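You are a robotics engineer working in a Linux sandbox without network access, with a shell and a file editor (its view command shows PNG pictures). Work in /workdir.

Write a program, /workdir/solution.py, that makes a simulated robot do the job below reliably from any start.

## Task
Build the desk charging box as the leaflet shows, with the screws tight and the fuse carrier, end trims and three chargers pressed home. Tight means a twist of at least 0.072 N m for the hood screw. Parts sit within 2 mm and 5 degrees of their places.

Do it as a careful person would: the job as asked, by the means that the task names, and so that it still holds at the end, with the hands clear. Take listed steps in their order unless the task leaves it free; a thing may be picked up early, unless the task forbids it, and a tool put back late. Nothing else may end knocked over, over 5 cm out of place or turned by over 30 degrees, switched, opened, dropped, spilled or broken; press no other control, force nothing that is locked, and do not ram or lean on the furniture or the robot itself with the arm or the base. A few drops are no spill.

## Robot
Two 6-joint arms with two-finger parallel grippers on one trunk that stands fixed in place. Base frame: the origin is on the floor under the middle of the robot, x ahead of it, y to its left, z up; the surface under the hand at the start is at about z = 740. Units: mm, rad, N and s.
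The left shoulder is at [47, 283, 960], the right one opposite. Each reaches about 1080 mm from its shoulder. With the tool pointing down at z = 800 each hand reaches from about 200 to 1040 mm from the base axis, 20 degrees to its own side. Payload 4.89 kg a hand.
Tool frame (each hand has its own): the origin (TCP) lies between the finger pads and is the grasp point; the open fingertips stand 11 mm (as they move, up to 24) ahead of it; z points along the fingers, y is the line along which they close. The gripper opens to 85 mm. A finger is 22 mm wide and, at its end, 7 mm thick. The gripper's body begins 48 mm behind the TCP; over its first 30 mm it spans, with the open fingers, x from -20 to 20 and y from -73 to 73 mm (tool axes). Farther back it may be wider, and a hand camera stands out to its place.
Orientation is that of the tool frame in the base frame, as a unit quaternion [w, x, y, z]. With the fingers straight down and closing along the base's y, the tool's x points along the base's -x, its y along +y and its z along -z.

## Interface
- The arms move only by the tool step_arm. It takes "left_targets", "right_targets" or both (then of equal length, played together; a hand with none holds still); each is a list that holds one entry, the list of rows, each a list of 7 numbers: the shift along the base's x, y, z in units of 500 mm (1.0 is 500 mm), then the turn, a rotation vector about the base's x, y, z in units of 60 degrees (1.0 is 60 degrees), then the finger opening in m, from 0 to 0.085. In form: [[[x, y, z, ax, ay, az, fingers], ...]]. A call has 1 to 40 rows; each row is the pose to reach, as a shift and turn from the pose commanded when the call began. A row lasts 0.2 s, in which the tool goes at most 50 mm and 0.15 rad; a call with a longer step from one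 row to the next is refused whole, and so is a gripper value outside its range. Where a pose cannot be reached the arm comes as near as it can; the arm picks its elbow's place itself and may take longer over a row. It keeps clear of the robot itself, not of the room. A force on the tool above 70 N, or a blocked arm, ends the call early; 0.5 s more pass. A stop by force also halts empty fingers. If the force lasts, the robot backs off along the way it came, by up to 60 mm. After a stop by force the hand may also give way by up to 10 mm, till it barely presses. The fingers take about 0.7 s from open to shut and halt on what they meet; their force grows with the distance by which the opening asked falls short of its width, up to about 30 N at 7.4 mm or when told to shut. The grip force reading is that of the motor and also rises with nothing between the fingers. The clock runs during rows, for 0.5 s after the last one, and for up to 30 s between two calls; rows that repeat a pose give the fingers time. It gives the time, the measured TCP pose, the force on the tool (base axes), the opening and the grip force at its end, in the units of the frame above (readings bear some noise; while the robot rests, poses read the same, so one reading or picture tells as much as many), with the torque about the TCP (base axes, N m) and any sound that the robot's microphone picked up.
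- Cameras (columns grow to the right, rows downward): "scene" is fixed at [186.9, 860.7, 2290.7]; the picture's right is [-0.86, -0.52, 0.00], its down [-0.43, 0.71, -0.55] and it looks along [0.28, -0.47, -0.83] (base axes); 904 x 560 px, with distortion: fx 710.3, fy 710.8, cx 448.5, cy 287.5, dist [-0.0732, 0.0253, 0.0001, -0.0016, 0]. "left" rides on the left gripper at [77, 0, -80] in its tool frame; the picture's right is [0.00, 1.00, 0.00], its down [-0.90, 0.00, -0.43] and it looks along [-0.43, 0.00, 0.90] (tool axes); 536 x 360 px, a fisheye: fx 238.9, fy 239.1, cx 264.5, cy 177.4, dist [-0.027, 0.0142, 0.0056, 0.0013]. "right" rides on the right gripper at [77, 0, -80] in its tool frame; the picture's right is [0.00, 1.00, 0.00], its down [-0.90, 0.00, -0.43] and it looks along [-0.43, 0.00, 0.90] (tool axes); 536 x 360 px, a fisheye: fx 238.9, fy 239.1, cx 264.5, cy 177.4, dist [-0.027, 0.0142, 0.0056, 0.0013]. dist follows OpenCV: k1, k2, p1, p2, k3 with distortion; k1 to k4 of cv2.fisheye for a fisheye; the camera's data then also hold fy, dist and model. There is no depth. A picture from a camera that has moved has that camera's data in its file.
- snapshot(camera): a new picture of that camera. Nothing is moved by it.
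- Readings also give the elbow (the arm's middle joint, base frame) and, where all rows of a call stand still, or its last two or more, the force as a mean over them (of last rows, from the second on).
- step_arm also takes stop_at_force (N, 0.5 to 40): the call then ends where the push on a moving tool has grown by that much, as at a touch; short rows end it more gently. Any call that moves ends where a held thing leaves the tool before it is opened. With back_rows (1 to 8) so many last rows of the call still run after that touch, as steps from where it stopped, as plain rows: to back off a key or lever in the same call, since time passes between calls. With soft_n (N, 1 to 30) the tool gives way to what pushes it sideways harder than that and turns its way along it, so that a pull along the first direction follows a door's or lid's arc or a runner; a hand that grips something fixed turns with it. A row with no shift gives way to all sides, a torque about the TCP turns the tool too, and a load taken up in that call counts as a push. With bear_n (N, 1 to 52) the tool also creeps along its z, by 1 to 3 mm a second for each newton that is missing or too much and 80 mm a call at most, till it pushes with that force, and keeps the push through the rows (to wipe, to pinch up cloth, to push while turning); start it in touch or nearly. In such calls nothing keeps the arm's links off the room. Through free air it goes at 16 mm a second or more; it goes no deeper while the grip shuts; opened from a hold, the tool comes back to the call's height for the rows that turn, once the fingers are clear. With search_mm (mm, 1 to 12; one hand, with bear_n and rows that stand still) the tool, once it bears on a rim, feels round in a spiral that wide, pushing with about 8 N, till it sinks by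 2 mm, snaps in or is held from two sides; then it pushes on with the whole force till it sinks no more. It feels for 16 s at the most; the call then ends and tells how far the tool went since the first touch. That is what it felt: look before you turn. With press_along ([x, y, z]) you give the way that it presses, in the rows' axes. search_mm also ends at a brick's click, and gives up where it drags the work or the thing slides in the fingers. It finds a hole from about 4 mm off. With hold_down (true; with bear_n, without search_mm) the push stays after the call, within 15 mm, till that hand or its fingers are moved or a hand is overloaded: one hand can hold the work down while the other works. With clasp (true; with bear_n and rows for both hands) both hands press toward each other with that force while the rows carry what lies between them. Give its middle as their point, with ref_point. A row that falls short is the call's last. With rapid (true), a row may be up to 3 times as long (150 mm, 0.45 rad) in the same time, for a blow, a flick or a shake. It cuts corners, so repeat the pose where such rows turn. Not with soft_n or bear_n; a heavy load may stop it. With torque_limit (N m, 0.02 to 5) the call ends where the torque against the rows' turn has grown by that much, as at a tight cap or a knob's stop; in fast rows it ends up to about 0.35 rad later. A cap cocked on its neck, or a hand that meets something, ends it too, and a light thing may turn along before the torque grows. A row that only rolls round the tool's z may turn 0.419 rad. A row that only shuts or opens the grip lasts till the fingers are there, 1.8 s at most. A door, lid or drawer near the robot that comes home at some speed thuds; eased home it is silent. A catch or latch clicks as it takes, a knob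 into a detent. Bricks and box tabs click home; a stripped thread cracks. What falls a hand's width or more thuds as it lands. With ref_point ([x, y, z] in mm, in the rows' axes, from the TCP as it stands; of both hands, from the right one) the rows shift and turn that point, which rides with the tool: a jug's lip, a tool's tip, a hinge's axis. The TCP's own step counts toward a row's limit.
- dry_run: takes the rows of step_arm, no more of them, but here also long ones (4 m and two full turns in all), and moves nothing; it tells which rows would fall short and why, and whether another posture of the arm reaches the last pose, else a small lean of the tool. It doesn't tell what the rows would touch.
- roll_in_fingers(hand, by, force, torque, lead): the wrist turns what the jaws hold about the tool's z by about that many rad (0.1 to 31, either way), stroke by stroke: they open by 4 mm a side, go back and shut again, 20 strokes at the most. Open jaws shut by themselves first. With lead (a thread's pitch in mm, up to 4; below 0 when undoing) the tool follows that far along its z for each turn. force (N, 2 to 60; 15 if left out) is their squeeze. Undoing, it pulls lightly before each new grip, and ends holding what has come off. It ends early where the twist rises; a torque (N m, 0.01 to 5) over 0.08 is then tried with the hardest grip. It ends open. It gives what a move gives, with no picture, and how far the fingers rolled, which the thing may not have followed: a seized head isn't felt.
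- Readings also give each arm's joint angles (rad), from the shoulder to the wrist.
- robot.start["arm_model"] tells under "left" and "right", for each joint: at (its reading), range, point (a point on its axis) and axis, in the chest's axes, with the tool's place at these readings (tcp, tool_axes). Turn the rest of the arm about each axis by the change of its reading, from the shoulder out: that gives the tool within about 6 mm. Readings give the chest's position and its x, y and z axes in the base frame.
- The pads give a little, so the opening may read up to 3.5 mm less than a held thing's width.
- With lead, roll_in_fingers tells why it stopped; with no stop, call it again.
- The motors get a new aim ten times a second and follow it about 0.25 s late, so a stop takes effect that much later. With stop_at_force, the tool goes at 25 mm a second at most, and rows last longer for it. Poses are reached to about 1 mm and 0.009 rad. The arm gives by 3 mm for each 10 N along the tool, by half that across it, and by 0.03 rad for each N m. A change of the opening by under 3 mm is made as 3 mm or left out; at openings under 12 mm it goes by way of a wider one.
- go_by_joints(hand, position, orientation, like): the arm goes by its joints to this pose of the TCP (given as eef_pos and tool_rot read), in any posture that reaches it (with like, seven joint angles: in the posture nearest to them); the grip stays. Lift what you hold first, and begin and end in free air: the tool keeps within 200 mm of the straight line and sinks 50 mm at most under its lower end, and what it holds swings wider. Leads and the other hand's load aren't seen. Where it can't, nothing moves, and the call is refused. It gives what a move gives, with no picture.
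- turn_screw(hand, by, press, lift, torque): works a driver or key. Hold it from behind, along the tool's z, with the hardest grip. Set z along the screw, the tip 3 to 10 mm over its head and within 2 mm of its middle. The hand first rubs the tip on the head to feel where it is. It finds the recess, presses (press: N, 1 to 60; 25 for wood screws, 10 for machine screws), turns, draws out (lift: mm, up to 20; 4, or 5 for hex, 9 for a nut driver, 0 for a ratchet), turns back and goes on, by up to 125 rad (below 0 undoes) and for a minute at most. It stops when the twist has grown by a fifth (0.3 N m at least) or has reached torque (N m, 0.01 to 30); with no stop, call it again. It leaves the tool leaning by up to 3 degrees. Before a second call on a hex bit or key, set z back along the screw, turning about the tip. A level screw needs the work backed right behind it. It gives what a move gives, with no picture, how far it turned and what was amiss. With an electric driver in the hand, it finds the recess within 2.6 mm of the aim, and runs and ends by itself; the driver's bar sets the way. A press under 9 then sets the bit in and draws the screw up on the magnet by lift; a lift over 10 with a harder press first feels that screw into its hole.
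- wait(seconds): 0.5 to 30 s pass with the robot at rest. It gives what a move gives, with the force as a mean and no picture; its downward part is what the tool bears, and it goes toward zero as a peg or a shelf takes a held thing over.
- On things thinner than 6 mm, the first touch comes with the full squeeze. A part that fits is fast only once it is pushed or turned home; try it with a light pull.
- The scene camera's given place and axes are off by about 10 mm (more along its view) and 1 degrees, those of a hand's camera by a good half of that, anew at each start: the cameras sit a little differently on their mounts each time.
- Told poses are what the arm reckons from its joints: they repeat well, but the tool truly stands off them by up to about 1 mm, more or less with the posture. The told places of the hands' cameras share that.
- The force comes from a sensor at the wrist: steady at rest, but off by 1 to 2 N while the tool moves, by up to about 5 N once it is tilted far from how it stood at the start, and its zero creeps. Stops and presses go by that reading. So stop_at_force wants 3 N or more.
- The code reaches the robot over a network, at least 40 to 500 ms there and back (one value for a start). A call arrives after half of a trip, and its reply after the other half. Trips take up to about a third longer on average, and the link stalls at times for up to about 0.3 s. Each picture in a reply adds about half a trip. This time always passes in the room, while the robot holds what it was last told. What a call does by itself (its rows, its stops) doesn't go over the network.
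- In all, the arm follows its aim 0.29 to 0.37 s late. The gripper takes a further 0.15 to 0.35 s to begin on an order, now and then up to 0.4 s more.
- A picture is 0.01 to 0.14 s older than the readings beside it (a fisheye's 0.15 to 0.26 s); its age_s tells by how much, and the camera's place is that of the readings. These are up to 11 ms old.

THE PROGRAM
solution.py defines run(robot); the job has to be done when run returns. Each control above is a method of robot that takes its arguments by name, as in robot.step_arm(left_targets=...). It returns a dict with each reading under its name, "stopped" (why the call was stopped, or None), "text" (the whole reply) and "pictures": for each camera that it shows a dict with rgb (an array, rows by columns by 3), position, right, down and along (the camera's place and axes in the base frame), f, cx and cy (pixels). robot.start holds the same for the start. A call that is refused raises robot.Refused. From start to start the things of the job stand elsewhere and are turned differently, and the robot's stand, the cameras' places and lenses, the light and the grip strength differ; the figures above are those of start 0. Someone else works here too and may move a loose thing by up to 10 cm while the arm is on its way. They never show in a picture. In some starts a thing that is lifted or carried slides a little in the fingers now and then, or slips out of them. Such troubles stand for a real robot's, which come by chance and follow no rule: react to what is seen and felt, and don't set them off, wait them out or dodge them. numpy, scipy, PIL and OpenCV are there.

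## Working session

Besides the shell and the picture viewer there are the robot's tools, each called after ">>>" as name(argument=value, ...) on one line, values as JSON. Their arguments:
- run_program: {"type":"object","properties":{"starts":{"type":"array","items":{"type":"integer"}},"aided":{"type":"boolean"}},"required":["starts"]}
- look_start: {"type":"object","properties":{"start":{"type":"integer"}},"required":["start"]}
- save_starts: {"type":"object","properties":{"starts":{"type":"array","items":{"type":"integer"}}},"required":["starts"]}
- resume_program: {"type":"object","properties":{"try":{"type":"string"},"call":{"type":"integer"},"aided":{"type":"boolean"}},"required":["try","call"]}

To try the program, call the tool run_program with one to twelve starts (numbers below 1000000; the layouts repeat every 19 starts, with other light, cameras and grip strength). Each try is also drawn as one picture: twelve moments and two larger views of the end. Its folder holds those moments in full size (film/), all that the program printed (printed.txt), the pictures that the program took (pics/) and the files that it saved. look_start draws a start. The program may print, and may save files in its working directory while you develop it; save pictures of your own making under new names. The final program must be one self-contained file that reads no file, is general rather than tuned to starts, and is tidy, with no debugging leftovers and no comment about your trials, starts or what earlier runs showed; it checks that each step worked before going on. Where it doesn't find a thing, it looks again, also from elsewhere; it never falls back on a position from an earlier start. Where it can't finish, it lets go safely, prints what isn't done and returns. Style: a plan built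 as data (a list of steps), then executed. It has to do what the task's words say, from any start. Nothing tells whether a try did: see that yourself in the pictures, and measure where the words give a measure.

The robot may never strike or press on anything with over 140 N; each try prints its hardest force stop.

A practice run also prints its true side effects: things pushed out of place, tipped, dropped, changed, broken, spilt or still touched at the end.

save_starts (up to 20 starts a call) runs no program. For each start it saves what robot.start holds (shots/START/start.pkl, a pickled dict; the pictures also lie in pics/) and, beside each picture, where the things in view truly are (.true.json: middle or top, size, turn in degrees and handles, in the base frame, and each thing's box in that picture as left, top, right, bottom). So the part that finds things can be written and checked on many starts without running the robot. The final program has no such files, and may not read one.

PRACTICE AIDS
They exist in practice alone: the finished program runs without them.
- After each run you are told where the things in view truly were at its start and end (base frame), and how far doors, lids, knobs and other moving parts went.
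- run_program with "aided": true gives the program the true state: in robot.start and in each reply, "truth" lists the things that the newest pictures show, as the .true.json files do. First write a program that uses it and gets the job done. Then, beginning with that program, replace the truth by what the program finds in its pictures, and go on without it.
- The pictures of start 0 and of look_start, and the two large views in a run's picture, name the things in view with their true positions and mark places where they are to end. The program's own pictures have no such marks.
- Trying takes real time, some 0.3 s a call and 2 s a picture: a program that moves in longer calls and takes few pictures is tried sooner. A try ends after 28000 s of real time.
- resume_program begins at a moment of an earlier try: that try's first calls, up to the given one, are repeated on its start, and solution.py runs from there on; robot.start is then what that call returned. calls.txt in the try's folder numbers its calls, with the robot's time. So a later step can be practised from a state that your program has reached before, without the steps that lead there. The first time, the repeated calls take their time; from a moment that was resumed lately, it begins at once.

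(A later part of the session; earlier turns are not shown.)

```bash
cd /workdir && cat src/k_hands.py
```

```text
# ---------------------------------------------------------------- taking, handing over and setting down

IN_FINGERS = (4, 0.2, 4, 0.01, 0.1, 0.01)
HELD_FIRMLY = (2, 0.1, 0.03, 0.004, 0.002, 0.004)
ATTITUDES = np.array([pose(rotation) for rotation in Rotation.random(1500, random_state=0).as_matrix()])


@dataclass(eq=False)
class Pick:
    arm: Arm
    grasp: Grasp
    play: float                 # how far each finger stands off while the hand is open
    cost: float
    target: np.ndarray = None   # where the thing is to be set down


def awkwardness(arm, tool):
    joints = arm.solve(tool)
    return (180 - tilt(tool)) / 90 + 0.05 * abs(joints[5]) + 0.3 * (abs(joints[5]) > 2.7) + max(0.0, 0.4 - joints[2])


def cheapest(picks):
    return sorted((pick for pick in picks if pick), key=lambda pick: pick.cost)


class Hands(Finder):
    """Picks things up, passes them from hand to hand and sets them down."""

    def whim(self, arm):
        """An extra cost that makes a step which keeps failing try the other hand and other grasps."""
        return (self.troubles > 1) * (1.5 * (arm is self.arms[self.troubles % 2]) + 0.3 * self.rng.random())

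    def pick_with(self, arm, grasp, place, obstacles):
        """The way to take a thing that lies at this place with this grasp, or None."""
        tool = place @ grasp.tool
        ways = tool, back(tool, 35), moved(tool, 20 * Z)
        if tilt(tool) < 105 or not all(self.posture_fits(arm, way, obstacles) for way in ways):
            return None
        for play in (7.0, 4.5, 3.0):
            room = swept_hand(grasp.width, play).at(moved(tool, grasp.grounded * 1.5 * Z)).clearance(obstacles, 5)
            if room > 1.5 - 0.15 * self.troubles * grasp.rough:
                tightness = (7 - play) / 12 + (5 - room) / 12
                return Pick(arm, grasp, play, grasp.cost + awkwardness(arm, tool) + tightness + self.whim(arm))
        return None

    def hold_with(self, arm, grasp, target, obstacles):
        """The way to set a thing down at the target with this grasp, or None."""
        tool = target @ grasp.tool
        ways = tool, moved(tool, 45 * Z), back(tool, 35)
        if tilt(tool) < 105 or not all(self.posture_fits(arm, way, obstacles) for way in ways):
            return None
        for play in (4.0, 2.5):
            if swept_hand(grasp.width, play).at(tool).clearance(obstacles, 5) > 1.2:
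                return Pick(arm, grasp, play, grasp.cost + awkwardness(arm, tool) + (4 - play) / 10, target)
        return None

    def picks(self, thing, obstacles=None):
        obstacles = obstacles or self.obstacles(thing)

        def usable(grasps):
            return cheapest(self.pick_with(arm, grasp, thing.place, obstacles) for arm in self.arms for grasp in grasps)

        if thing.kind == "screw":
            return usable(screw_grasps(thing.place)) or usable(pinches(thing.place))
        return usable(grasps_of(thing.kind)) or usable(nips(thing.shape, thing.place) if thing.kind in BARS else [])

    def holds(self, thing, ways):
        """Of these pairs of grasp and target, those that a hand can manage."""
        obstacles = self.obstacles(thing)
        return cheapest(self.hold_with(arm, grasp, target, obstacles) for arm in self.arms for grasp, target in ways)

    def close_on(self, thing, pick):
        arm, grasp = pick.arm, pick.grasp
        tool = thing.place @ grasp.tool
        nearest = carry(inverse(tool) @ thing.place, thing.shape.bulk.corners())[..., 2].min()
        near = back(tool, min(max(0.0, finger_reach(grasp.width) - nearest) + 6, gap(arm.tool, tool)[0]))
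        stopped = arm.slide(near)
        if not stopped:
            arm.settle(near, tool[:3, 2], 0.5 if thing.kind == "screw" else 0.8)
            stopped = arm.feel(back(tool, -6.0 * grasp.grounded), pace=1.5 if thing.kind == "screw" else 5)
        if stopped and -(inverse(tool) @ arm.tool)[2, 3] > (4.5 if grasp.grounded else 2.5):
            self.back_out(arm, 45)
            raise thing.missed(f"the fingers met something on their way to the {thing.kind}")
        if grasp.grounded:
            arm.bear(8)
        off = (inverse(tool) @ arm.tool)[:3, 3]
        arm.fingers(0)
        width = arm.opening + 1 if grasp.rough else grasp.width
        if not arm.holds(width):
            arm.fingers(grasp.width + 2 * pick.play)
            self.back_out(arm, 45)
            raise thing.missed(f"the fingers did not close on the {thing.kind}")
        arm.held, arm.grip, arm.width = thing, grasp.tool @ shift(off[0], 0, off[2]), width
        thing.seat, thing.fast, thing.misses = None, False, 0

    def take(self, thing, pick):
        arm = pick.arm
        log("take", thing.kind, arm.name, pick.grasp.width, desc(pick.grasp.tool), pick.play)
        arm.asked = min(OPEN, pick.grasp.width + 2 * pick.play)
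        tool, obstacles = thing.place @ pick.grasp.tool, self.obstacles(thing)
        ways = (35,) if thing.kind == "screw" else (65, 50, 35)
        self.go(arm, next(back(tool, d) for d in ways if d == 35 or self.posture_fits(arm, back(tool, d), obstacles)))
        self.confirm(thing, self.picture(arm))
        self.close_on(thing, pick)
        self.lift(arm, 75 if thing.kind == "driver" else 35)
        if not pick.grasp.rough:
            self.check_hold(arm)

    def lift(self, arm, height):
        joints = self.raised(arm, arm.tool, arm.tool[2, 3] + height)
        if joints is not None:
            arm.slide(arm.forward(joints), pace=15)

    def check_hold(self, arm, view=None):
        """Makes sure that the thing is still in the fingers, and finds how it sits there."""
        thing, view = arm.held, view or self.picture(arm)
        place, pads = view.tool @ inverse(arm.grip), view.tool @ shift(z=finger_reach(arm.width) - 10)
        if thing.kind == "screw":
            seen = glints(carry(place, (0, 0, 8)), 14, [view], None)
            score, place = fit_screw(place, seen, (2, 0.2, 0.3, 0.002, 0.002, 0.002), view.tool)
        elif thing.kind == "driver":
            moves = displacements(pads, steps(6, 2), [0], steps(12, 1.5) + 3, Y, steps(6, 1.5))
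            score, place = hunt(thing.shape, place, [view], None, moves, (4, 2, 4, 0.03, 0.1, 0.03), view.tool)
        elif thing.kind in BARS:
            return
        else:
            moves = displacements(pads, steps(9, 1.5), [0], steps(9, 1.5) + 3, Y, steps(12, 4))
            firm = refine(thing.shape, place, [view], None, HELD_FIRMLY, view.tool, (4, 3, 2, 1.5))
            score, place = hunt(thing.shape, place, [view], None, moves, IN_FINGERS, view.tool)
            log("  firm %.2f free %.2f" % (support(thing.shape, firm, [view]), score), rel(firm, place))
            if score < 1.12 * support(thing.shape, firm, [view]) + 0.02:
                score, place = support(thing.shape, firm, [view]), firm
            if score < 0.45 and thing.shape.radius < 50:
                self.check_far_slide(arm, view, score)
        log("  in hand %.2f" % score, rel(view.tool @ inverse(arm.grip), place))
        if score > 0.3:
            arm.grip = inverse(place) @ view.tool

    def check_far_slide(self, arm, view, score):
        """Gives up a hold if the thing shows much better far from where it should sit in the fingers."""
        thing, meant = arm.held, view.tool @ inverse(arm.grip)
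        pads = view.tool @ shift(z=finger_reach(arm.width) - 10)
        moves = displacements(pads, steps(6, 2), [0], steps(16, 2), Y, steps(24, 6))
        slid = [about(view.tool, shift(x)) @ meant for x in steps(36, 12)]
        better, place = max((hunt(thing.shape, way, [view], None, moves, IN_FINGERS, view.tool) for way in slid),
                            key=lambda pair: pair[0])
        log("  far slide %.2f" % better, rel(meant, place))
        if better > max(0.33, 1.3 * score):
            arm.grip = inverse(place) @ view.tool
            raise Trouble(f"the {thing.kind} has slid far in the fingers")
        if better < 0.3 * 0.85 ** self.troubles:
            raise Trouble(f"the {thing.kind} does not show in the fingers")

    def let_go(self, arm, play):
        thing, arm.held = arm.held, None
        thing.place, thing.doubtful = arm.tool @ inverse(arm.grip), True
        arm.fingers(arm.width + 2 * play)
        self.back_out(arm, 40)

    def back_out(self, arm, distance):
        for way in (distance, 0.75 * distance, 0.5 * distance):
            if arm.solve(back(arm.tool, way)) is not None:
                return arm.slide(back(arm.tool, way), pace=20)
        return self.lift(arm, distance)

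    # ---- from hand to hand

    def meeting(self, thing, giver, grasp, taker):
        """A pose of the thing at which both hands can hold it, or None."""
        held, wanted = grasp.tool, taker.grasp.tool
        giving = Boxes.union([hand_boxes(grasp.width), swept_hand(grasp.width, 4)]).at(held)
        if giving.clearance(swept_hand(taker.grasp.width, 5).at(wanted), 5) < 1.5:
            return None
        obstacles, trials = self.obstacles(thing), []
        pointing = np.array([(ATTITUDES @ tool)[:, :3, 2] for tool in (held, wanted)])
        facing = (pointing[0] - pointing[1])[:, 1] * giver.sign
        front = carry(self.table[0], (self.table[1][0], 0, 0))[0]
        spots = (front + 170, 0, 930), (front + 170, 0, 1010), (min(front + 280, 640), 0, 1000)
        for attitude, spot in itertools.product(ATTITUDES[(pointing[..., 2].max(0) < 0.42) & (facing > -0.2)], spots):
            place = moved(attitude, spot) @ shift(*-thing.shape.middle)
            tools = (giver, place @ held), (taker.arm, place @ wanted)
            postures = [arm.solve(tool) for arm, tool in tools]
            if all(joints is not None for joints in postures):
                cost = sum(((180 - tilt(tool)) / 90) ** 2 + 0.3 * (joints[4] - np.pi / 2) ** 2 + 0.03 * joints[5] ** 2
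                           for (_, tool), joints in zip(tools, postures))
                trials.append((cost + spot[2] / 500, place, tools, postures))
        for _, place, tools, postures in sorted(trials, key=lambda trial: trial[0])[:60]:
            links = [arm.links(joints) for (arm, _), joints in zip(tools, postures)]
            hands = [hand_boxes(OPEN).at(tool) for _, tool in tools]
            if (links[0].clearance(links[1], 60) > 45
                    and all(a.clearance(b, 30) > 20 for a, b in zip(links, hands[::-1]))
                    and Boxes.union([*hands, thing.shape.bulk.at(place)]).clearance(obstacles) > 25
                    and all(self.posture_fits(arm, back(tool, d), obstacles, 20)
                            for arm, tool in tools for d in (0, 80))):
                return place
        return None

    def feel_head(self, arm, screw, grasp):
        """Touches the head of a screw that the other hand holds out, as a camera tells its depth too roughly."""
        tool = screw.place @ grasp.tool
        touching = back(tool, SCREW_LENGTH - HEAD_HELD_FROM + finger_reach(0) - finger_reach(HEAD))
        arm.asked = 0.0
        self.go(arm, back(tool, 25), alone=False)
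        arm.slide(back(touching, 5), pace=8)
        if not arm.feel(back(touching, -8), pace=0.7):
            self.back_out(arm, 45)
            raise Trouble("the other hand does not find the screw's head")
        log("  head felt", (inverse(touching) @ arm.tool)[:3, 3].round(1))
        screw.place = screw.place @ shift(z=-(inverse(touching) @ arm.tool)[2, 3])
        self.back_out(arm, 8)

    def hand_over(self, giver, taker, place):
        thing, arm = giver.held, taker.arm
        log("hand over to", taker.grasp.width, desc(taker.grasp.tool), "at", desc(place))
        self.go(giver, place @ giver.grip)
        self.check_hold(giver)
        thing.place = giver.tool @ inverse(giver.grip)
        tool, views = thing.place @ taker.grasp.tool, []
        if thing.kind == "screw":
            self.feel_head(arm, thing, taker.grasp)
            arm.fingers(HEAD + 10)
            score, seen = fit_screw(thing.place, glints(thing.centre, 14, [self.picture(arm)], None),
                                    (3, 3, 0.01, 0.01, 0.01, 0.01), thing.place, (2, 1.2, 0.5, 0.1))
        else:
            arm.asked = min(OPEN, taker.grasp.width + 10)
            for roll in (-50 * np.sign(arm.solve(tool)[5] + 1e-6), 0):
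                with contextlib.suppress(NoWay):
                    self.go(arm, back(tool, 60) @ turn(Z, roll), alone=False)
                    views.append(self.picture(arm))
            score, seen = self.adjust(thing, views, None, (3, 3, 3, 0.03, 0.03, 0.03))
        log("  taker sees %.2f" % score, rel(thing.place, seen))
        if score < 0.3 * 0.8 ** self.troubles or gap(arm.tool, tool)[0] > 70:
            raise Trouble(f"the other hand does not get at the {thing.kind}")
        thing.place = seen
        self.close_on(thing, Pick(arm, taker.grasp, 5.0, 0.0))
        giver.held = None
        giver.fingers(giver.width + 8)
        self.back_out(giver, 70)
        self.check_hold(arm)

    # ---- getting a thing into the right hold

    def present_hold(self, arm, target):
        """The way to set the held thing down at the target as it now sits in the fingers, or None."""
        return self.hold_with(arm, Grasp(arm.grip, arm.width, 0.0), target, self.obstacles(arm.held))

    def fetch(self, thing, holds):
        """Gets the thing into a hand by one of these holds. Gives that hold."""
        if not holds:
            raise Trouble(f"no hand has room to set the {thing.kind} in its place")
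        arm = self.holder(thing)
        if arm is not None and self.troubles < 2:
            for hold in holds:
                if (hold.arm is arm and arm.holds(hold.grasp.width) and max(gap(hold.grasp.tool, arm.grip)) < 10
                        and self.present_hold(arm, hold.target)):
                    return hold
        self.free_hands()
        for _ in range(4):
            self.locate(thing)
            obstacles = self.obstacles(thing)
            direct = [(self.pick_with(hold.arm, hold.grasp, thing.place, obstacles), hold) for hold in holds]
            direct = [(pick, hold) for pick, hold in direct if pick]
            if direct:
                pick, hold = min(direct, key=lambda pair: pair[0].cost + pair[1].cost)
                self.take(thing, pick)
                return hold
            picks = self.picks(thing)
            pairs = [(pick, hold) for pick in picks[:80] for hold in holds[:60]
                     if pick.arm is not hold.arm and not pick.grasp.rough and not hold.grasp.grounded]
            for pick, hold in sorted(pairs, key=lambda pair: pair[0].cost + pair[1].cost)[:1500]:
                place = self.meeting(thing, pick.arm, pick.grasp, hold)
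                if place is not None:
                    self.take(thing, pick)
                    self.hand_over(pick.arm, hold, place)
                    return hold
            self.free_up(thing, picks)
        raise Trouble(f"the {thing.kind} cannot be got into a useful hold")

    def free_up(self, thing, picks):
        """Moves the thing to a free spot or, where no finger gets at it, moves a part that is in the way."""
        if not picks:
            near = sorted((other for other in self.lying(thing) if other.seat is None and other.kind in PARTS),
                          key=lambda other: other.shape.bulk.at(other.place).distances(thing.centre).min())[:3]
            blocker = next((other for other in near if self.picks(thing, self.obstacles(thing, other))), None)
            if blocker is None:
                return self.drag(thing)
            self.locate(blocker)
            thing, picks = blocker, self.picks(blocker)
        for pick in picks[:12]:
            if self.parking(thing, pick.arm, pick.grasp):
                self.take(thing, pick)
                return self.set_aside(pick.arm)
        raise Trouble(f"there is no way to move the {thing.kind} aside")

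    def ways_out(self, thing):
        """Straight ways along the table that take a thing's middle farther from what stands round it, best first."""
        obstacles, bulk = self.obstacles(thing), thing.shape.bulk.at(thing.place)
        walls = obstacles.only(obstacles.corners()[..., 2].max(1) > bulk.bottom() + 4)
        least, enough = min(bulk.clearance(walls), 2) - 1, 26 + max((thing.shape.high - thing.shape.low)[1:]) / 2
        frame, xs, ys = self.table

        def room(way):
            return min(walls.distances(thing.centre + way).min(), enough) - np.linalg.norm(way) / 20

        def is_open(way):
            x, y, _ = carry(inverse(frame), thing.centre + way)
            return (xs[0] + 50 < x < xs[1] and ys[0] < y < ys[1] - 50
                    and all(bulk.at(shift(*way * share)).clearance(walls) > least for share in np.linspace(0.1, 1, 10)))

        ways = [length * turn(Z, heading(thing.place) + yaw)[:3, 0]
                for length in (10, 20, 40, 80, 160, 240) for yaw in range(0, 360, 15)]
        return [way for way in sorted(ways, key=room, reverse=True) if room(way) > room(0 * X) + 2 and is_open(way)]

    def drag(self, thing):
        """Draws a thing that the fingers cannot get round into the open, with the shut fingertips on its top."""
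        obstacles, above = self.obstacles(thing), thing.centre + np.arange(40)[:, None] * Z
        top = above[thing.shape.bulk.at(thing.place).distances(above).min(1) < 0.5][-1]
        ways = [] if self.over_foot(thing) else self.ways_out(thing)[:12]
        for way, ahead, yaw in itertools.product(ways, (0, 4), range(0, 360, 30)):
            start = flat(*top + ahead * unit(way) + finger_reach(0) * Z, heading(thing.place) + yaw) @ DOWN
            tools = [moved(start, 30 * Z), *[moved(start, way * share) for share in np.linspace(0, 1, 8)]]
            if all(hand_boxes(0).at(tool).clearance(obstacles, 5) > 1.5 for tool in tools):
                for arm in self.watchers(top):
                    if all(self.posture_fits(arm, tool, obstacles) for tool in tools):
                        return self.draw_along(thing, arm, start, way)
        raise thing.missed(f"the fingers do not get at the {thing.kind}")

    def draw_along(self, thing, arm, start, way):
        log("drag", thing.kind, arm.name, way.round(1), desc(start))
        arm.asked, thing.doubtful = 0.0, True
        self.go(arm, moved(start, 30 * Z))
        self.confirm(thing, self.picture(arm))
        if arm.feel(moved(start, -6 * Z)) and abs(arm.above(start)) < 6:
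            end = moved(arm.tool, way)
            arm.bear(8, [arm.tool, *arm.line(arm.tool, end, 4 + np.linalg.norm(way) / 20), end])
            thing.place, thing.lost = moved(thing.place, way / 2), True
        self.back_out(arm, 40)

    def parking(self, thing, arm, grasp):
        """A hold that lays the thing on a free part of the table, upright if that can be, or None."""
        obstacles = self.obstacles(thing)
        standing = obstacles.only(obstacles.corners()[..., 2].max(1) > TABLE + 1)
        frame, xs, ys = self.table
        spots = grid(np.arange(xs[0] + 70, xs[1], 30), np.arange(ys[0] + 50, ys[1] - 70, 30), [TABLE + 10])
        spots = carry(frame, spots.reshape(-1, 3))
        room = standing.distances(spots).min(1)
        handy = np.linalg.norm(spots - (560, -300 * arm.sign, TABLE), axis=1) + 4 * np.maximum(0, 110 - room)
        spots = spots[room > 65][np.argsort(handy[room > 65])]
        if thing.kind == "screw" or abs(grasp.tool[:3, 1]).max() < 0.99:
            rests = [DOWN @ inverse(grasp.tool)]
        else:
            rests = sorted(map(pose, CUBE_TURNS), key=lambda rest: 30 * (tilt(rest) > 1) - tilt(rest @ grasp.tool))
            rests = [rest for rest in rests if tilt(rest @ grasp.tool) > 115
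                     and abs(rest[2, :3]) @ (thing.shape.high - thing.shape.low) < 60]
        for rest, spot, yaw in itertools.product(rests[:8], spots[:40:2], (0, 90, -90, 180)):
            target = turn(Z, yaw - heading(rest @ grasp.tool @ inverse(DOWN))) @ pose(rest[:3, :3])
            corners = thing.shape.bulk.at(target).corners().reshape(-1, 3)
            fingertips = finger_boxes(grasp.width).at(target @ grasp.tool).bottom() - 2
            target[:3, 3] = (*(spot - corners.mean(0))[:2], TABLE - min(corners[:, 2].min(), fingertips))
            if thing.shape.bulk.at(target).clearance(standing, 40) > 35:
                hold = self.hold_with(arm, grasp, target, obstacles)
                if hold:
                    return hold
        return None

    def free_hands(self):
        for arm in self.arms:
            if arm.held is not None:
                self.set_aside(arm)

    def set_aside(self, arm):
        thing = arm.held
        hold = self.parking(thing, arm, Grasp(arm.grip, arm.width, 0.0))
        if hold is None:
            raise Trouble(f"there is no free spot for the {thing.kind}")
        log("set aside", thing.kind, desc(hold.target))
        tool = hold.target @ arm.grip
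        self.go(arm, moved(tool, 30 * Z))
        if not arm.feel(moved(tool, 8 * Z), pace=5):
            arm.feel(moved(tool, -8 * Z), pace=1)
        self.let_go(arm, hold.play)

    def put_down(self, arm):
        """Lowers a held thing onto whatever is under it and lets go."""
        if arm.held is not None:
            arm.feel(moved(arm.tool, (TABLE - arm.load().at(arm.tool).bottom() - 8) * Z), pace=2)
            self.let_go(arm, 5.0)
```

```bash
cd /workdir && sed -n '/^\[220 /,/^\[240 /p' runs/042_start122/log.txt | cut -c1-330 | head -50; cat src/g_arm.py
```

```text
[220 1089s]     step_arm 4  l [450.1, 461.4, 796.2] F[-0.6, -0.3, -0.4] M[0.03, -0.08, 0.01] w9.9 g34.0 t 675.7  
[220 1090s] set aside green bar [453.8 462.  749.4] y-90.0 t130.0
[221 1091s]     step_arm 2  l [450.2, 461.5, 796.2] F[-0.3, -0.3, -0.5] M[0.04, -0.02, 0.02] w9.9 g34.0 t 677.1  
[222 1092s]     step_arm 6 {'stop_at_force': 5} l [450.3, 462.2, 775.0] F[0.0, 0.0, -0.5] M[-0.01, 0.02, 0.03] w9.9 g34.1 t 679.3  
[223 1094s]     step_arm 18 {'stop_at_force': 5} l [449.6, 461.5, 764.2] F[0.0, 0.2, 0.5] M[-0.01, 0.01, 0.03] w9.9 g34.0 t 683.0 STOP stopped in row 14 (left hand): the force on the tool changed by as much as was asked; the commanded pose now lies on the row's line, as far along as the tool got stopped in row 14 (left hand): th
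[224 1096s]     step_arm 3  l [449.6, 461.5, 764.2] F[0.2, -0.2, -0.1] M[0.04, 0.04, 0.02] w18.7 g0.1 t 685.0  
[225 1097s]     step_arm 4  l [449.4, 461.4, 804.3] F[-0.2, -0.3, -0.6] M[0.05, -0.02, 0.02] w18.7 g0.1 t 686.8  
[226 1099s]     step_arm 14  l [453.6, 393.9, 844.0] F[-0.5, 0.5, -0.9] M[-0.05, -0.02, 0.02] w85.3 g0.1 t 690.7  
[227 1099s]     picture 77 left
[228 1103s]     step_arm 20  l [425.9, 510.4, 885.6] F[-0.4, -0.3, 0.5] M[0.04, 0.0, 0.03] w85.3 g0.1 t 696.4  
[229 1103s]     step_arm 5  l [423.6, 515.1, 865.9] F[-0.4, -0.7, 0.5] M[0.07, 0.0, 0.07] w85.3 g0.0 t 698.2  left hand out of reach, approached as far as the arm can: row 4 (row 4: the arm would meet the robot's body; short by 27.0 mm and 0.0 rad)
[230 1104s]     step_arm 2  l [423.5, 515.2, 865.9] F[-0.7, -0.6, 0.6] M[0.06, -0.02, 0.06] w85.3 g0.0 t 699.4  left hand out of reach, approached as far as the arm can: row 1 (row 1: the arm would meet the robot's body; short by 27.0 mm and 0.0 rad)
[231 1104s]     step_arm 2  l [423.5, 515.2, 865.9] F[-0.5, -0.7, 0.6] M[0.05, 0.0, 0.07] w85.3 g0.1 t 700.6  left hand out of reach, approached as far as the arm can: row 1 (row 1: the arm would meet the robot's body; short by 27.0 mm and 0.0 rad)
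[231 1104s] TROUBLE fit green bar the left arm does not get to its goal
[231 1104s] STEP fit green bar (34, 0.0, 8.0) 4
[232 1105s]     wait  {'seconds': 0.5} l [423.5, 515.2, 865.9] F[-0.5, -0.8, 0.5] M[0.07, -0.02, 0.08] w85.3 g0.2 r [400.4, -319.3, 1220.4] F[0.8, 0.6, -1.2] M[-0.08, 0.12, 0.0] w18.0 g0.1 t 701.9  
[233 1107s]     step_arm 6  l [423.5, 515.2, 865.9] F[-0.7, -0.7, 0.6] M[0.04, -0.03, 0.06] w85.3 g0.1 t 703.7  left hand out of reach, approached as far as the arm can: row 1 (row 1: the arm would meet the robot's body; short by 9.0 mm and 0.105 rad)
[234 1108s]     step_arm 6  l [423.5, 515.2, 865.9] F[-0.4, -0.7, 0.5] M[0.06, 0.0, 0.06] w85.3 g0.0 t 704.9  left hand out of reach, approached as far as the arm can: row 1 (row 1: the arm would meet the robot's body; short by 9.0 mm and 0.105 rad)
[235 1108s]     step_arm 6  l [423.5, 515.2, 865.9] F[-0.6, -0.7, 0.7] M[0.04, -0.01, 0.06] w85.3 g0.1 t 706.2  left hand out of reach, approached as far as the arm can: row 1 (row 1: the arm would meet the robot's body; short by 9.0 mm and 0.105 rad)
[235 1108s] TROUBLE fit green bar the left arm does not get to its goal
[235 1108s] STEP fit green bar (34, 0.0, 8.0) 5
[236 1109s]     wait  {'seconds': 0.5} l [423.5, 515.2, 865.9] F[-0.5, -0.8, 0.7] M[0.08, 0.0, 0.07] w85.3 g0.0 r [400.4, -319.3, 1220.4] F[1.0, 0.1, -0.8] M[0.0, 0.14, 0.01] w18.0 g0.0 t 707.4  
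[237 1111s]     step_arm 2  l [423.5, 515.2, 865.9] F[-0.5, -0.6, 0.4] M[0.05, -0.02, 0.06] w85.3 g0.1 t 709.3  left hand out of reach, approached as far as the arm can: row 1 (row 1: the arm would meet the robot's body; short by 27.0 mm and 0.0 rad)
[238 1112s]     step_arm 2  l [423.5, 515.2, 865.9] F[-0.6, -0.6, 0.5] M[0.04, -0.02, 0.05] w85.3 g0.1 t 710.5  left hand out of reach, approached as far as the arm can: row 1 (row 1: the arm would meet the robot's body; short by 27.0 mm and 0.0 rad)
[239 1112s]     step_arm 2  l [423.5, 515.2, 865.9] F[-0.4, -0.6, 0.7] M[0.04, 0.01, 0.07] w85.3 g0.0 t 711.7  left hand out of reach, approached as far as the arm can: row 1 (row 1: the arm would meet the robot's body; short by 27.0 mm and 0.0 rad)
[239 1112s] TROUBLE fit green bar the left arm does not get to its goal
[239 1112s] STEP fit green bar (34, 0.0, 8.0) 6
[240 1113s]     wait  {'seconds': 0.5} l [423.5, 515.2, 865.9] F[-0.6, -0.6, 0.5] M[0.04, -0.02, 0.06] w85.3 g0.2 r [400.4, -319.3, 1220.4] F[0.8, 0.0, -0.8] M[0.0, 0.12, 0.0] w18.0 g0.1 t 713.0  


# ---------------------------------------------------------------- arms

UPPER_ARM, FOREARM, WRIST_ASIDE, WRIST_AHEAD, TOOL_LENGTH = 425.0, 392.0, 127.0, 100.0, 242.0
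OPEN, EMPTY = 85.0, 1.0


class Arm:
    """One arm: its readings, its kinematics and the rows that move it."""

    def __init__(self, robot, name):
        self.robot, self.name = robot, name
        self.sign = -1 if name == "left" else 1
        model = robot.start["arm_model"][name]
        self.base = np.array(robot.start["chest position"]) + model["point"][0]
        self.limits = np.delete(np.array(model["range"]), 2, axis=0) + (0.06, -0.06)
        self.limits[4] = 0.3, np.pi - 0.3
        self.asked = OPEN
        self.mount, self.white = MOUNT, np.full(3, 140.0)
        self.held = self.grip = self.width = None
        self.read(robot.start)

    def read(self, reply):
        w, x, y, z = reply[self.name + "_tool_rot"]
        self.tool = pose(Rotation.from_quat([x, y, z, w]).as_matrix(), reply[self.name + "_eef_pos"])
        self.opening = float(reply[self.name + "_gripper_width"])
        self.force = np.array(reply[self.name + "_wrist_force"], float)
        self.torque = np.array(reply[self.name + "_wrist_torque"], float)
        self.text = reply.get("text", "")
        self.joints = np.delete(np.array(reply[self.name + "_joint angles"], float), 2)
        return reply

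    def solve(self, tool):
        """Joint angles for a tool pose, elbow up; None where it is out of reach."""
        along = tool[:3, 2]
        wrist = tool[:3, 3] - TOOL_LENGTH * along - self.base
        radius = np.hypot(*wrist[:2])
        if radius < 2 * WRIST_ASIDE:
            return None
        azimuth = np.arctan2(wrist[1], wrist[0]) - np.arcsin(self.sign * WRIST_ASIDE / radius)
        ahead, aside = np.array([[np.cos(azimuth), np.sin(azimuth), 0], [-np.sin(azimuth), np.cos(azimuth), 0]])
        link = unit(np.cross(along, aside))
        out, up = (wrist - WRIST_AHEAD * link) @ ahead, (wrist - WRIST_AHEAD * link)[2]
        bend = (out ** 2 + up ** 2 - UPPER_ARM ** 2 - FOREARM ** 2) / (2 * UPPER_ARM * FOREARM)
        if abs(bend) > 1:
            return None
        elbow = np.arccos(bend)
        lift = np.arctan2(out, up) - np.arctan2(FOREARM * np.sin(elbow), UPPER_ARM + FOREARM * bend)
        joints = np.array([self.sign * azimuth, lift, elbow, lift + elbow - np.arctan2(-link[2], link @ ahead),
                           np.arccos(np.clip(self.sign * along @ aside, -1, 1)),
                           self.sign * np.arctan2(link @ tool[:3, 1], -link @ tool[:3, 0])])
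        return joints if ((joints >= self.limits[:, 0]) & (joints <= self.limits[:, 1])).all() else None

    def _frames(self, joints):
        swing, lift, elbow, pitch, yaw, roll = joints
        plane = pose(None, self.base) @ turn(Z, np.degrees(self.sign * swing))
        upper = plane @ turn(Y, np.degrees(lift))
        fore = upper @ shift(z=UPPER_ARM) @ turn(Y, np.degrees(elbow))
        wrist = fore @ shift(z=FOREARM) @ turn(Y, -np.degrees(pitch))
        lean = turn(X, self.sign * (90 - np.degrees(yaw)))
        flange = wrist @ shift(WRIST_AHEAD, self.sign * WRIST_ASIDE) @ lean @ DOWN
        return upper, fore, wrist, flange @ turn(Z, self.sign * np.degrees(roll)) @ shift(z=TOOL_LENGTH)

    def forward(self, joints):
        return self._frames(joints)[-1]

    def links(self, joints):
        """Boxes round upper arm, forearm and wrist."""
        upper, fore, wrist, tool = self._frames(joints)
        s = self.sign
        return Boxes.union([
            Boxes.spanning([(-55, 55, s * 80, s * 200, -60, UPPER_ARM + 60)]).at(upper),
            Boxes.spanning([(-42, 42, -45, 45, -55, FOREARM)]).at(fore),
            Boxes.spanning([(-40, 40, -s * 60, s * 85, -40, 40), (-58, 60, s * 87, s * 167, -40, 40)]).at(wrist),
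            Boxes.spanning([(-38, 38, -38, 38, -TOOL_LENGTH - 58, -150)]).at(tool)])

    def above(self, tool):
        return self.tool[2, 3] - tool[2, 3]

    def load(self):
        """What the hand holds, in the tool frame."""
        return Boxes() if self.held is None else self.held.shape.bulk.at(inverse(self.grip))

    def body(self):
        return Boxes.union([self.links(self.joints), hand_boxes(self.opening).at(self.tool), self.load().at(self.tool)])

    def holds(self, width):
        return max(width - 4.5, EMPTY) < self.opening < width + 2.5

    def check_fingers(self):
        """Notes it if the held thing has left the fingers or turned between them."""
        thing, gone = self.held, self.opening < EMPTY or "left the tool" in self.text
        if thing is None or (self.holds(self.width) and not gone):
            return
        if not gone:
            self.width = self.opening + 1
            raise Trouble(f"the {thing.kind} turned in the fingers")
        thing.place, thing.lost, self.held = self.tool @ inverse(self.grip), True, None
        raise Trouble(f"the {thing.kind} left the fingers")

    def line(self, start, end, pace=40.0):
        distance, angle = gap(start, end)
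        count = int(max(distance / pace, angle / 7.5)) + 1
        return [between(start, end, (k + 1) / count) for k in range(count)]

    def sweep(self, start, end):
        """Joint angles on the straight way between two postures, one for each row."""
        fine = [self.forward(joints) for joints in np.linspace(start, end, 7)]
        steps = np.array([gap(a, b) for a, b in zip(fine, fine[1:])])
        count = int(6 * (steps / (43, 7.8)).max()) + 1
        return list(np.linspace(start, end, count + 1)[1:])

    def send(self, poses, **options):
        """Plays poses as rows. Gives why it stopped, or None."""
        for first in range(0, len(poses), 20):
            rows = [[*(p[:3, 3] - self.tool[:3, 3]) / 500, *rotation_vector(p @ inverse(self.tool)) / (np.pi / 3),
                     self.asked / 1000] for p in poses[first:first + 20]]
            reply = self.read(self.robot.step_arm(**{self.name + "_targets": [np.array(rows).tolist()]}, **options))
            self.check_fingers()
            if reply["stopped"]:
                return reply["stopped"]
            if first + 20 < len(poses) and gap(self.tool, poses[first + 19])[0] > 6:
                return "fell short"
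        return None

    def slide(self, target, pace=40.0, **options):
        """A straight move."""
        return self.send(self.line(self.tool, target, pace) + [target], **options)

    def settle(self, target, way=-Z, within=0.35):
        """Lines the tool up for a move along this way. Joints stick in tiny moves, so it steps aside and back."""
        aside = moved(target, 1.5 * unit(np.cross(Z, target[:3, 3] - self.base)) - 3 * way)
        for _ in range(3):
            miss = (self.tool - target)[:3, 3]
            log("    settle", miss.round(1))
            lined_up = np.linalg.norm(np.cross(miss, way)) < within and gap(self.tool, target)[1] < 0.4
            if lined_up and abs(miss @ way) < 1.2:
                return
            self.send([*self.line(self.tool, aside, 10), aside, between(aside, target, 0.6), target])

    def fingers(self, opening):
        self.asked = float(np.clip(opening, 0, OPEN))
        self.send([self.tool] * 3)

    def feel(self, target, pace=2.0):
        """Goes toward the target until the tool touches something. Tells whether it did."""
        return self.slide(target, pace, stop_at_force=5) is not None

    def bear(self, force, poses=None):
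        """Pushes straight down with this force, standing still or on the way through these poses."""
        return self.send(poses or [self.tool] * 10, bear_n=force, press_along=[0, 0, -1])
```

```bash
cd /workdir && sed -n '/^\[147 /,/^\[172 /p' runs/042_start123/log.txt | cut -c1-300 | head -50; sed -n 40,100p src/i_cell.py; cat dev/hooks.py
```

```text
[147 807s]     picture 54 left
[147 807s]   confirm 0.34 [0.01 1.14 0.01] [ 0. -0. -0.]
[148 807s]     step_arm 3  l [469.8, -325.3, 779.8] F[-0.6, -0.4, 1.1] M[0.07, -0.07, 0.0] w23.9 g0.1 t 403.7  
[148 807s]     settle [-0.5 -0.  -0.5]
[149 808s]     step_arm 4  l [470.6, -325.7, 780.8] F[-0.5, -0.2, 0.7] M[0.03, -0.04, 0.02] w23.9 g0.0 t 405.2  
[149 808s]     settle [ 0.3 -0.4  0.5]
[150 809s]     step_arm 5 {'stop_at_force': 5} l [470.2, -325.2, 765.0] F[-0.5, -0.4, 0.8] M[0.05, -0.06, 0.01] w23.9 g0.2 t 406.9  
[151 810s]     step_arm 10 {'bear_n': 8, 'press_along': [0, 0, -1]} l [470.7, -325.1, 763.9] F[-1.5, 1.9, 9.0] M[0.1, 0.08, 0.01] w24.4 g0.9 t 409.7  
[152 812s]     step_arm 3  l [470.5, -325.4, 764.2] F[0.4, -2.1, 8.0] M[0.23, 0.02, 0.03] w4.8 g32.5 t 411.8  
[153 813s]     step_arm 3  l [470.4, -325.4, 764.2] F[-0.3, -0.3, 0.8] M[0.05, -0.04, 0.03] w23.9 g0.0 t 414.4  
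[154 814s]     step_arm 4  l [470.3, -325.3, 805.6] F[-0.1, -0.6, 0.3] M[0.1, -0.02, 0.01] w23.9 g0.0 t 415.9  
[154 814s] TROUBLE fit green bar the fingers did not close on the green bar
[154 814s] STEP fit green bar (34, 0.0, 8.0) 2
[155 814s]     wait  {'seconds': 0.5} l [470.3, -325.3, 805.5] F[-0.4, -0.6, 0.2] M[0.12, -0.03, 0.01] w23.9 g0.1 r [399.7, -319.4, 1220.2] F[0.3, 0.2, -0.5] M[-0.03, 0.06, -0.02] w85.3 g0.0 t 416.9  
[156 815s]     step_arm 5  l [469.8, -324.7, 855.8] F[0.0, 0.0, 0.6] M[0.01, 0.01, 0.0] w23.9 g0.1 t 418.7  
[157 818s]     step_arm 20  l [588.5, 242.4, 1176.4] F[-0.3, -0.6, 0.9] M[0.11, -0.03, 0.04] w23.9 g0.1 t 424.1  
[158 820s]     step_arm 12  l [399.8, 419.3, 1220.1] F[0.1, -0.4, 0.6] M[0.04, 0.03, 0.0] w23.9 g0.1 t 427.2  
[159 822s]     step_arm 17  r [434.5, -352.0, 856.5] F[0.9, -0.4, 0.5] M[0.07, 0.12, 0.03] w85.3 g0.1 t 431.4  right hand out of reach, approached as far as the arm can: row 16 (row 16: the arm would meet the robot's body; short by 5.0 mm and 0.017 rad)
[160 822s]     step_arm 2  r [434.7, -352.0, 856.6] F[0.9, -0.5, 0.2] M[0.07, 0.1, 0.04] w85.3 g0.0 t 432.3  right hand out of reach, approached as far as the arm can: row 1 (row 1: the arm would meet the robot's body; short by 4.0 mm and 0.0 rad)
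[161 823s]     step_arm 2  r [434.7, -352.0, 856.6] F[0.8, -0.5, 0.3] M[0.08, 0.1, 0.03] w85.3 g0.1 t 433.2  right hand out of reach, approached as far as the arm can: row 1 (row 1: the arm would meet the robot's body; short by 5.0 mm and 0.0 rad)
[161 823s] TROUBLE fit green bar the right arm does not get to its goal
[161 823s] STEP fit green bar (34, 0.0, 8.0) 3
[162 823s]     wait  {'seconds': 0.5} l [400.0, 419.2, 1220.1] F[0.2, -0.5, 0.8] M[0.07, 0.06, 0.02] w23.9 g0.1 r [434.7, -352.0, 856.6] F[1.0, -0.4, 0.3] M[0.05, 0.11, 0.02] w85.3 g0.0 t 434.3  
[163 826s]     step_arm 2  r [434.7, -352.0, 856.6] F[1.0, -0.4, 0.4] M[0.06, 0.14, 0.02] w85.3 g0.1 t 435.9  right hand out of reach, approached as far as the arm can: row 1 (row 1: the arm would meet the robot's body; short by 5.0 mm and 0.0 rad)
[164 826s]     step_arm 2  r [434.7, -352.0, 856.6] F[1.0, -0.6, 0.4] M[0.09, 0.12, 0.04] w85.3 g0.0 t 436.9  right hand out of reach, approached as far as the arm can: row 1 (row 1: the arm would meet the robot's body; short by 5.0 mm and 0.0 rad)
[165 827s]     step_arm 2  r [434.7, -352.0, 856.6] F[0.9, -0.5, 0.4] M[0.08, 0.11, 0.04] w85.3 g0.1 t 437.8  right hand out of reach, approached as far as the arm can: row 1 (row 1: the arm would meet the robot's body; short by 5.0 mm and 0.0 rad)
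[165 827s] TROUBLE fit green bar the right arm does not get to its goal
[165 827s] STEP fit green bar (34, 0.0, 8.0) 4
[166 827s]     wait  {'seconds': 0.5} l [400.0, 419.2, 1220.1] F[0.4, -0.5, 0.7] M[0.06, 0.07, 0.01] w23.9 g0.0 r [434.7, -352.0, 856.6] F[0.8, -0.4, 0.4] M[0.06, 0.1, 0.03] w85.3 g0.1 t 438.9  
[167 830s]     step_arm 2  r [434.7, -352.1, 856.6] F[0.9, -0.6, 0.5] M[0.07, 0.11, 0.04] w85.3 g0.1 t 440.5  right hand out of reach, approached as far as the arm can: row 1 (row 1: the arm would meet the robot's body; short by 5.0 mm and 0.0 rad)
[168 830s]     step_arm 2  r [434.7, -352.0, 856.6] F[0.9, -0.3, 0.4] M[0.06, 0.11, 0.03] w85.3 g0.0 t 441.5  right hand out of reach, approached as far as the arm can: row 1 (row 1: the arm would meet the robot's body; short by 5.0 mm and 0.0 rad)
[169 831s]     step_arm 2  r [434.7, -352.0, 856.6] F[1.0, -0.7, 0.6] M[0.1, 0.15, 0.05] w85.3 g0.0 t 442.4  right hand out of reach, approached as far as the arm can: row 1 (row 1: the arm would meet the robot's body; short by 5.0 mm and 0.0 rad)
[169 831s] TROUBLE fit green bar the right arm does not get to its goal
[169 831s] STEP fit green bar (34, 0.0, 8.0) 5
[170 831s]     wait  {'seconds': 0.5} l [400.0, 419.2, 1220.1] F[0.3, -0.4, 0.7] M[0.04, 0.06, 0.02] w23.9 g0.1 r [434.7, -352.1, 856.6] F[0.8, -0.4, 0.4] M[0.06, 0.11, 0.03] w85.3 g0.1 t 443.5  
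[171 835s]     step_arm 6  r [435.5, -331.0, 855.0] F[0.5, -0.4, 0.2] M[0.05, 0.06, 0.0] w85.3 g0.1 t 446.2  
[172 836s]     picture 55 right
        self.table = None           # a frame, and the ranges of x and y that the table's top covers in it
        self.troubles = 0           # how often the present step has failed
        self.rng = np.random.default_rng(0)
        self.room = TABLE_TOP

    def other(self, arm):
        return self.right if arm is self.left else self.left

    def holder(self, thing):
        return next((arm for arm in self.arms if arm.held is thing), None)

    def all(self, kind):
        return [thing for thing in self.things if thing.kind == kind]

    def one(self, kind):
        return self.all(kind)[0]

    def lying(self, *without):
        return [thing for thing in self.things if thing not in (*without, self.left.held, self.right.held)
                and not thing.lost and not (thing.seat is not None and self.one("foot").lost)]

    def obstacles(self, *without):
        return Boxes.union([self.room, *[t.shape.bulk.at(t.place) for t in self.lying(*without)]])

    def screens(self, *without):
        """What may hide a thing from a camera."""
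        return Boxes.union([t.shape.boxes.at(t.place) for t in self.lying(*without)])

    def posture_fits(self, arm, tool, obstacles, margin=10.0):
        joints = arm.solve(tool)
        return joints is not None and arm.links(joints).clearance(obstacles, margin + 1) > margin

    # ---- moving

    def home(self, arm):
        return shift(400, 420 if arm is self.left else -320, 1220) @ DOWN

    def raised(self, arm, tool, height):
        """The pose at this height, drawn in toward the shoulder as far as reach demands."""
        lifted = moved(tool, Z * max(0.0, height - tool[2, 3]))
        inward = unit((arm.base - tool[:3, 3]) * (1, 1, 0))
        for distance in range(0, 200, 20):
            joints = arm.solve(moved(lifted, distance * inward))
            if joints is not None:
                return joints
        return None

    def routes(self, arm, goal):
        yield []
        home = arm.solve(self.home(arm))
        for through_home, height in itertools.product((False, True), (850, 890, 940, 1000, 1070, 1140)):
            first, last = self.raised(arm, arm.tool, height), self.raised(arm, goal, height)
            if through_home:
                yield [first, home, last]
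            else:
                yield from ([first], [last], [first, last])
        for distance, aside, height in itertools.product((0, 50), (70 * Y, -100 * X, -200 * X), (900, 1020, 1120)):
            first, last = (self.raised(arm, moved(back(tool, distance), aside), height) for tool in (arm.tool, goal))
            yield [arm.solve(back(arm.tool, distance)), first, last, arm.solve(back(goal, distance))]

    def route(self, arm, goal, margin):


# ======== dev hooks
import time as _time, pickle as _pickle, traceback as _tb, os as _os
np.set_printoptions(suppress=True, linewidth=200, precision=2)
_T0 = _time.time(); _N = [0, 0]; _LOG = open('log.txt', 'w'); _TRUTH = {}
def log(*a):
    print('[%d %.0fs]' % (_N[0], _time.time() - _T0), *a, file=_LOG, flush=True)
def desc(T): return '%s y%.1f t%.1f' % (T[:3, 3].round(1), heading(T), tilt(T))
def rel(A, B):
    r = inverse(A) @ B; return '%s %s' % (r[:3, 3].round(2), np.degrees(rotation_vector(r)).round(1))
class _Spy:
    def __init__(s, r): s._r = r; s.start = r.start; s.Refused = r.Refused; s.seen = list(r.start.get('truth') or []); s.truth = []
    def __getattr__(s, k):
        f = getattr(s._r, k)
        def g(**kw):
            o = f(**kw); _N[0] += 1; s.last = o
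            if o.get('truth'): s.truth = o['truth']; s.seen = o['truth'] + [t for t in getattr(s, 'seen', []) if all(t['name'] != u['name'] or np.linalg.norm(np.subtract(t['centre'], u['centre'])) > 8 for u in o['truth'])]
            if k == 'snapshot': return o
            h = kw.get('hand') or ('left' if 'left_targets' in kw else 'right' if 'right_targets' in kw else None)
            opt = {a: b for a, b in kw.items() if not a.endswith('_targets')}
            n = len(kw[h + '_targets'][0]) if k == 'step_arm' else ''
            extra = [l for l in o['text'].split('\n') if l and not l.startswith(('left_', 'right_', 'chest', 'time', 'truth')) and 'joints allow' not in l]
            hs = [h] if h else ['left', 'right']
            log('   ', k, n, opt or '', *['%s %s F%s M%s w%s g%s' % (h[0], o[h + '_eef_pos'], o[h + '_wrist_force'], o[h + '_wrist_torque'], o[h + '_gripper_width'], o[h + '_grasp_force']) for h in hs if h + '_eef_pos' in o], 't', o.get('time'), ('STOP ' + str(o['stopped'])) if o['stopped'] else '', ' | '.join(extra)[:600])
            return o
        return g
_picture = Cell.picture
def _pic(self, arm):
    v = _picture(self, arm); v.n = _N[1]; _N[1] += 1
    p = dict(v.picture); p['rgb'] = None
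    _pickle.dump(dict(pic=p, png=cv2.imencode('.png', v.picture['rgb'])[1], tool=v.tool, mount=arm.mount, white=arm.white, hand=arm.name, screens=vars(v.screens), opening=arm.opening,
        things=[(t.kind, t.place) for t in self.lying()], held=[(a.held.kind, a.tool @ inverse(a.grip)) for a in self.arms if a.held is not None], truth=getattr(self.robot, 'truth', None), call=_N[0]), open('w%03d.pkl' % v.n, 'wb'))
    log('    picture', v.n, arm.name)
    return v
Cell.picture = _pic
_STATE = None
def snap(c, **extra):
    idx = lambda t: None if t is None else c.things.index(t)
    d = dict(things=[{k: v for k, v in vars(t).items() if k != 'views'} for t in c.things], room=vars(c.room),
        arms=[dict(mount=a.mount, white=a.white, asked=a.asked, held=idx(a.held), grip=a.grip, width=a.width) for a in c.arms],
        start={k: c.robot.start[k] for k in ('arm_model', 'chest position')}, extra=extra, call=_N[0],
        more={k: v for k, v in vars(c).items() if k not in ('robot', 'left', 'right', 'arms', 'things', 'room') and k in ('table','driver_home','surveyed')})
    _pickle.dump(d, open('state_%04d.pkl' % _N[0], 'wb')); log('snap', _N[0], extra)
def restore(robot, cls):
    import base64
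    d = _pickle.loads(base64.b64decode(_STATE)); robot.start = {**d['start'], **robot.start}; _N[0] = d['call']
    c = cls(robot); c.room = Boxes(**d['room']); c.things = [Thing(**t) for t in d['things']]; vars(c).update(d.get('more', {}))
    for a, s in zip(c.arms, d['arms']):
        vars(a).update(s); a.held = None if s['held'] is None else c.things[s['held']]
    c.extra = d['extra']
    return c

_NAME={'charging box foot':'foot','green busbar':'green bar','brown busbar':'brown bar','blue busbar':'blue bar','fuse block':'fuse block','switch module':'switch','socket module':'socket','usb module':'usb','window hood':'hood','fuse carrier':'fuse carrier','hood screw':'screw','end trim':'trim','cube charger':'charger'}
def versus(c, t):
    """how a thing's believed pose differs from the nearest truth seen"""
    T = [u for u in c.robot.seen if _NAME.get(u['name']) == t.kind]
    if not T: return 'no truth'
    u = min(T, key=lambda u: np.linalg.norm(u['centre'] - t.centre)); k = 360 // len(t.shape.twins)
    return 'd%s yaw %.0f tilt %.0f/%.0f' % ((t.centre - u['centre']).round(1), (heading(t.place) - u['yaw'] + k / 2) % k - k / 2, tilt(t.place), u['tilt'])
```

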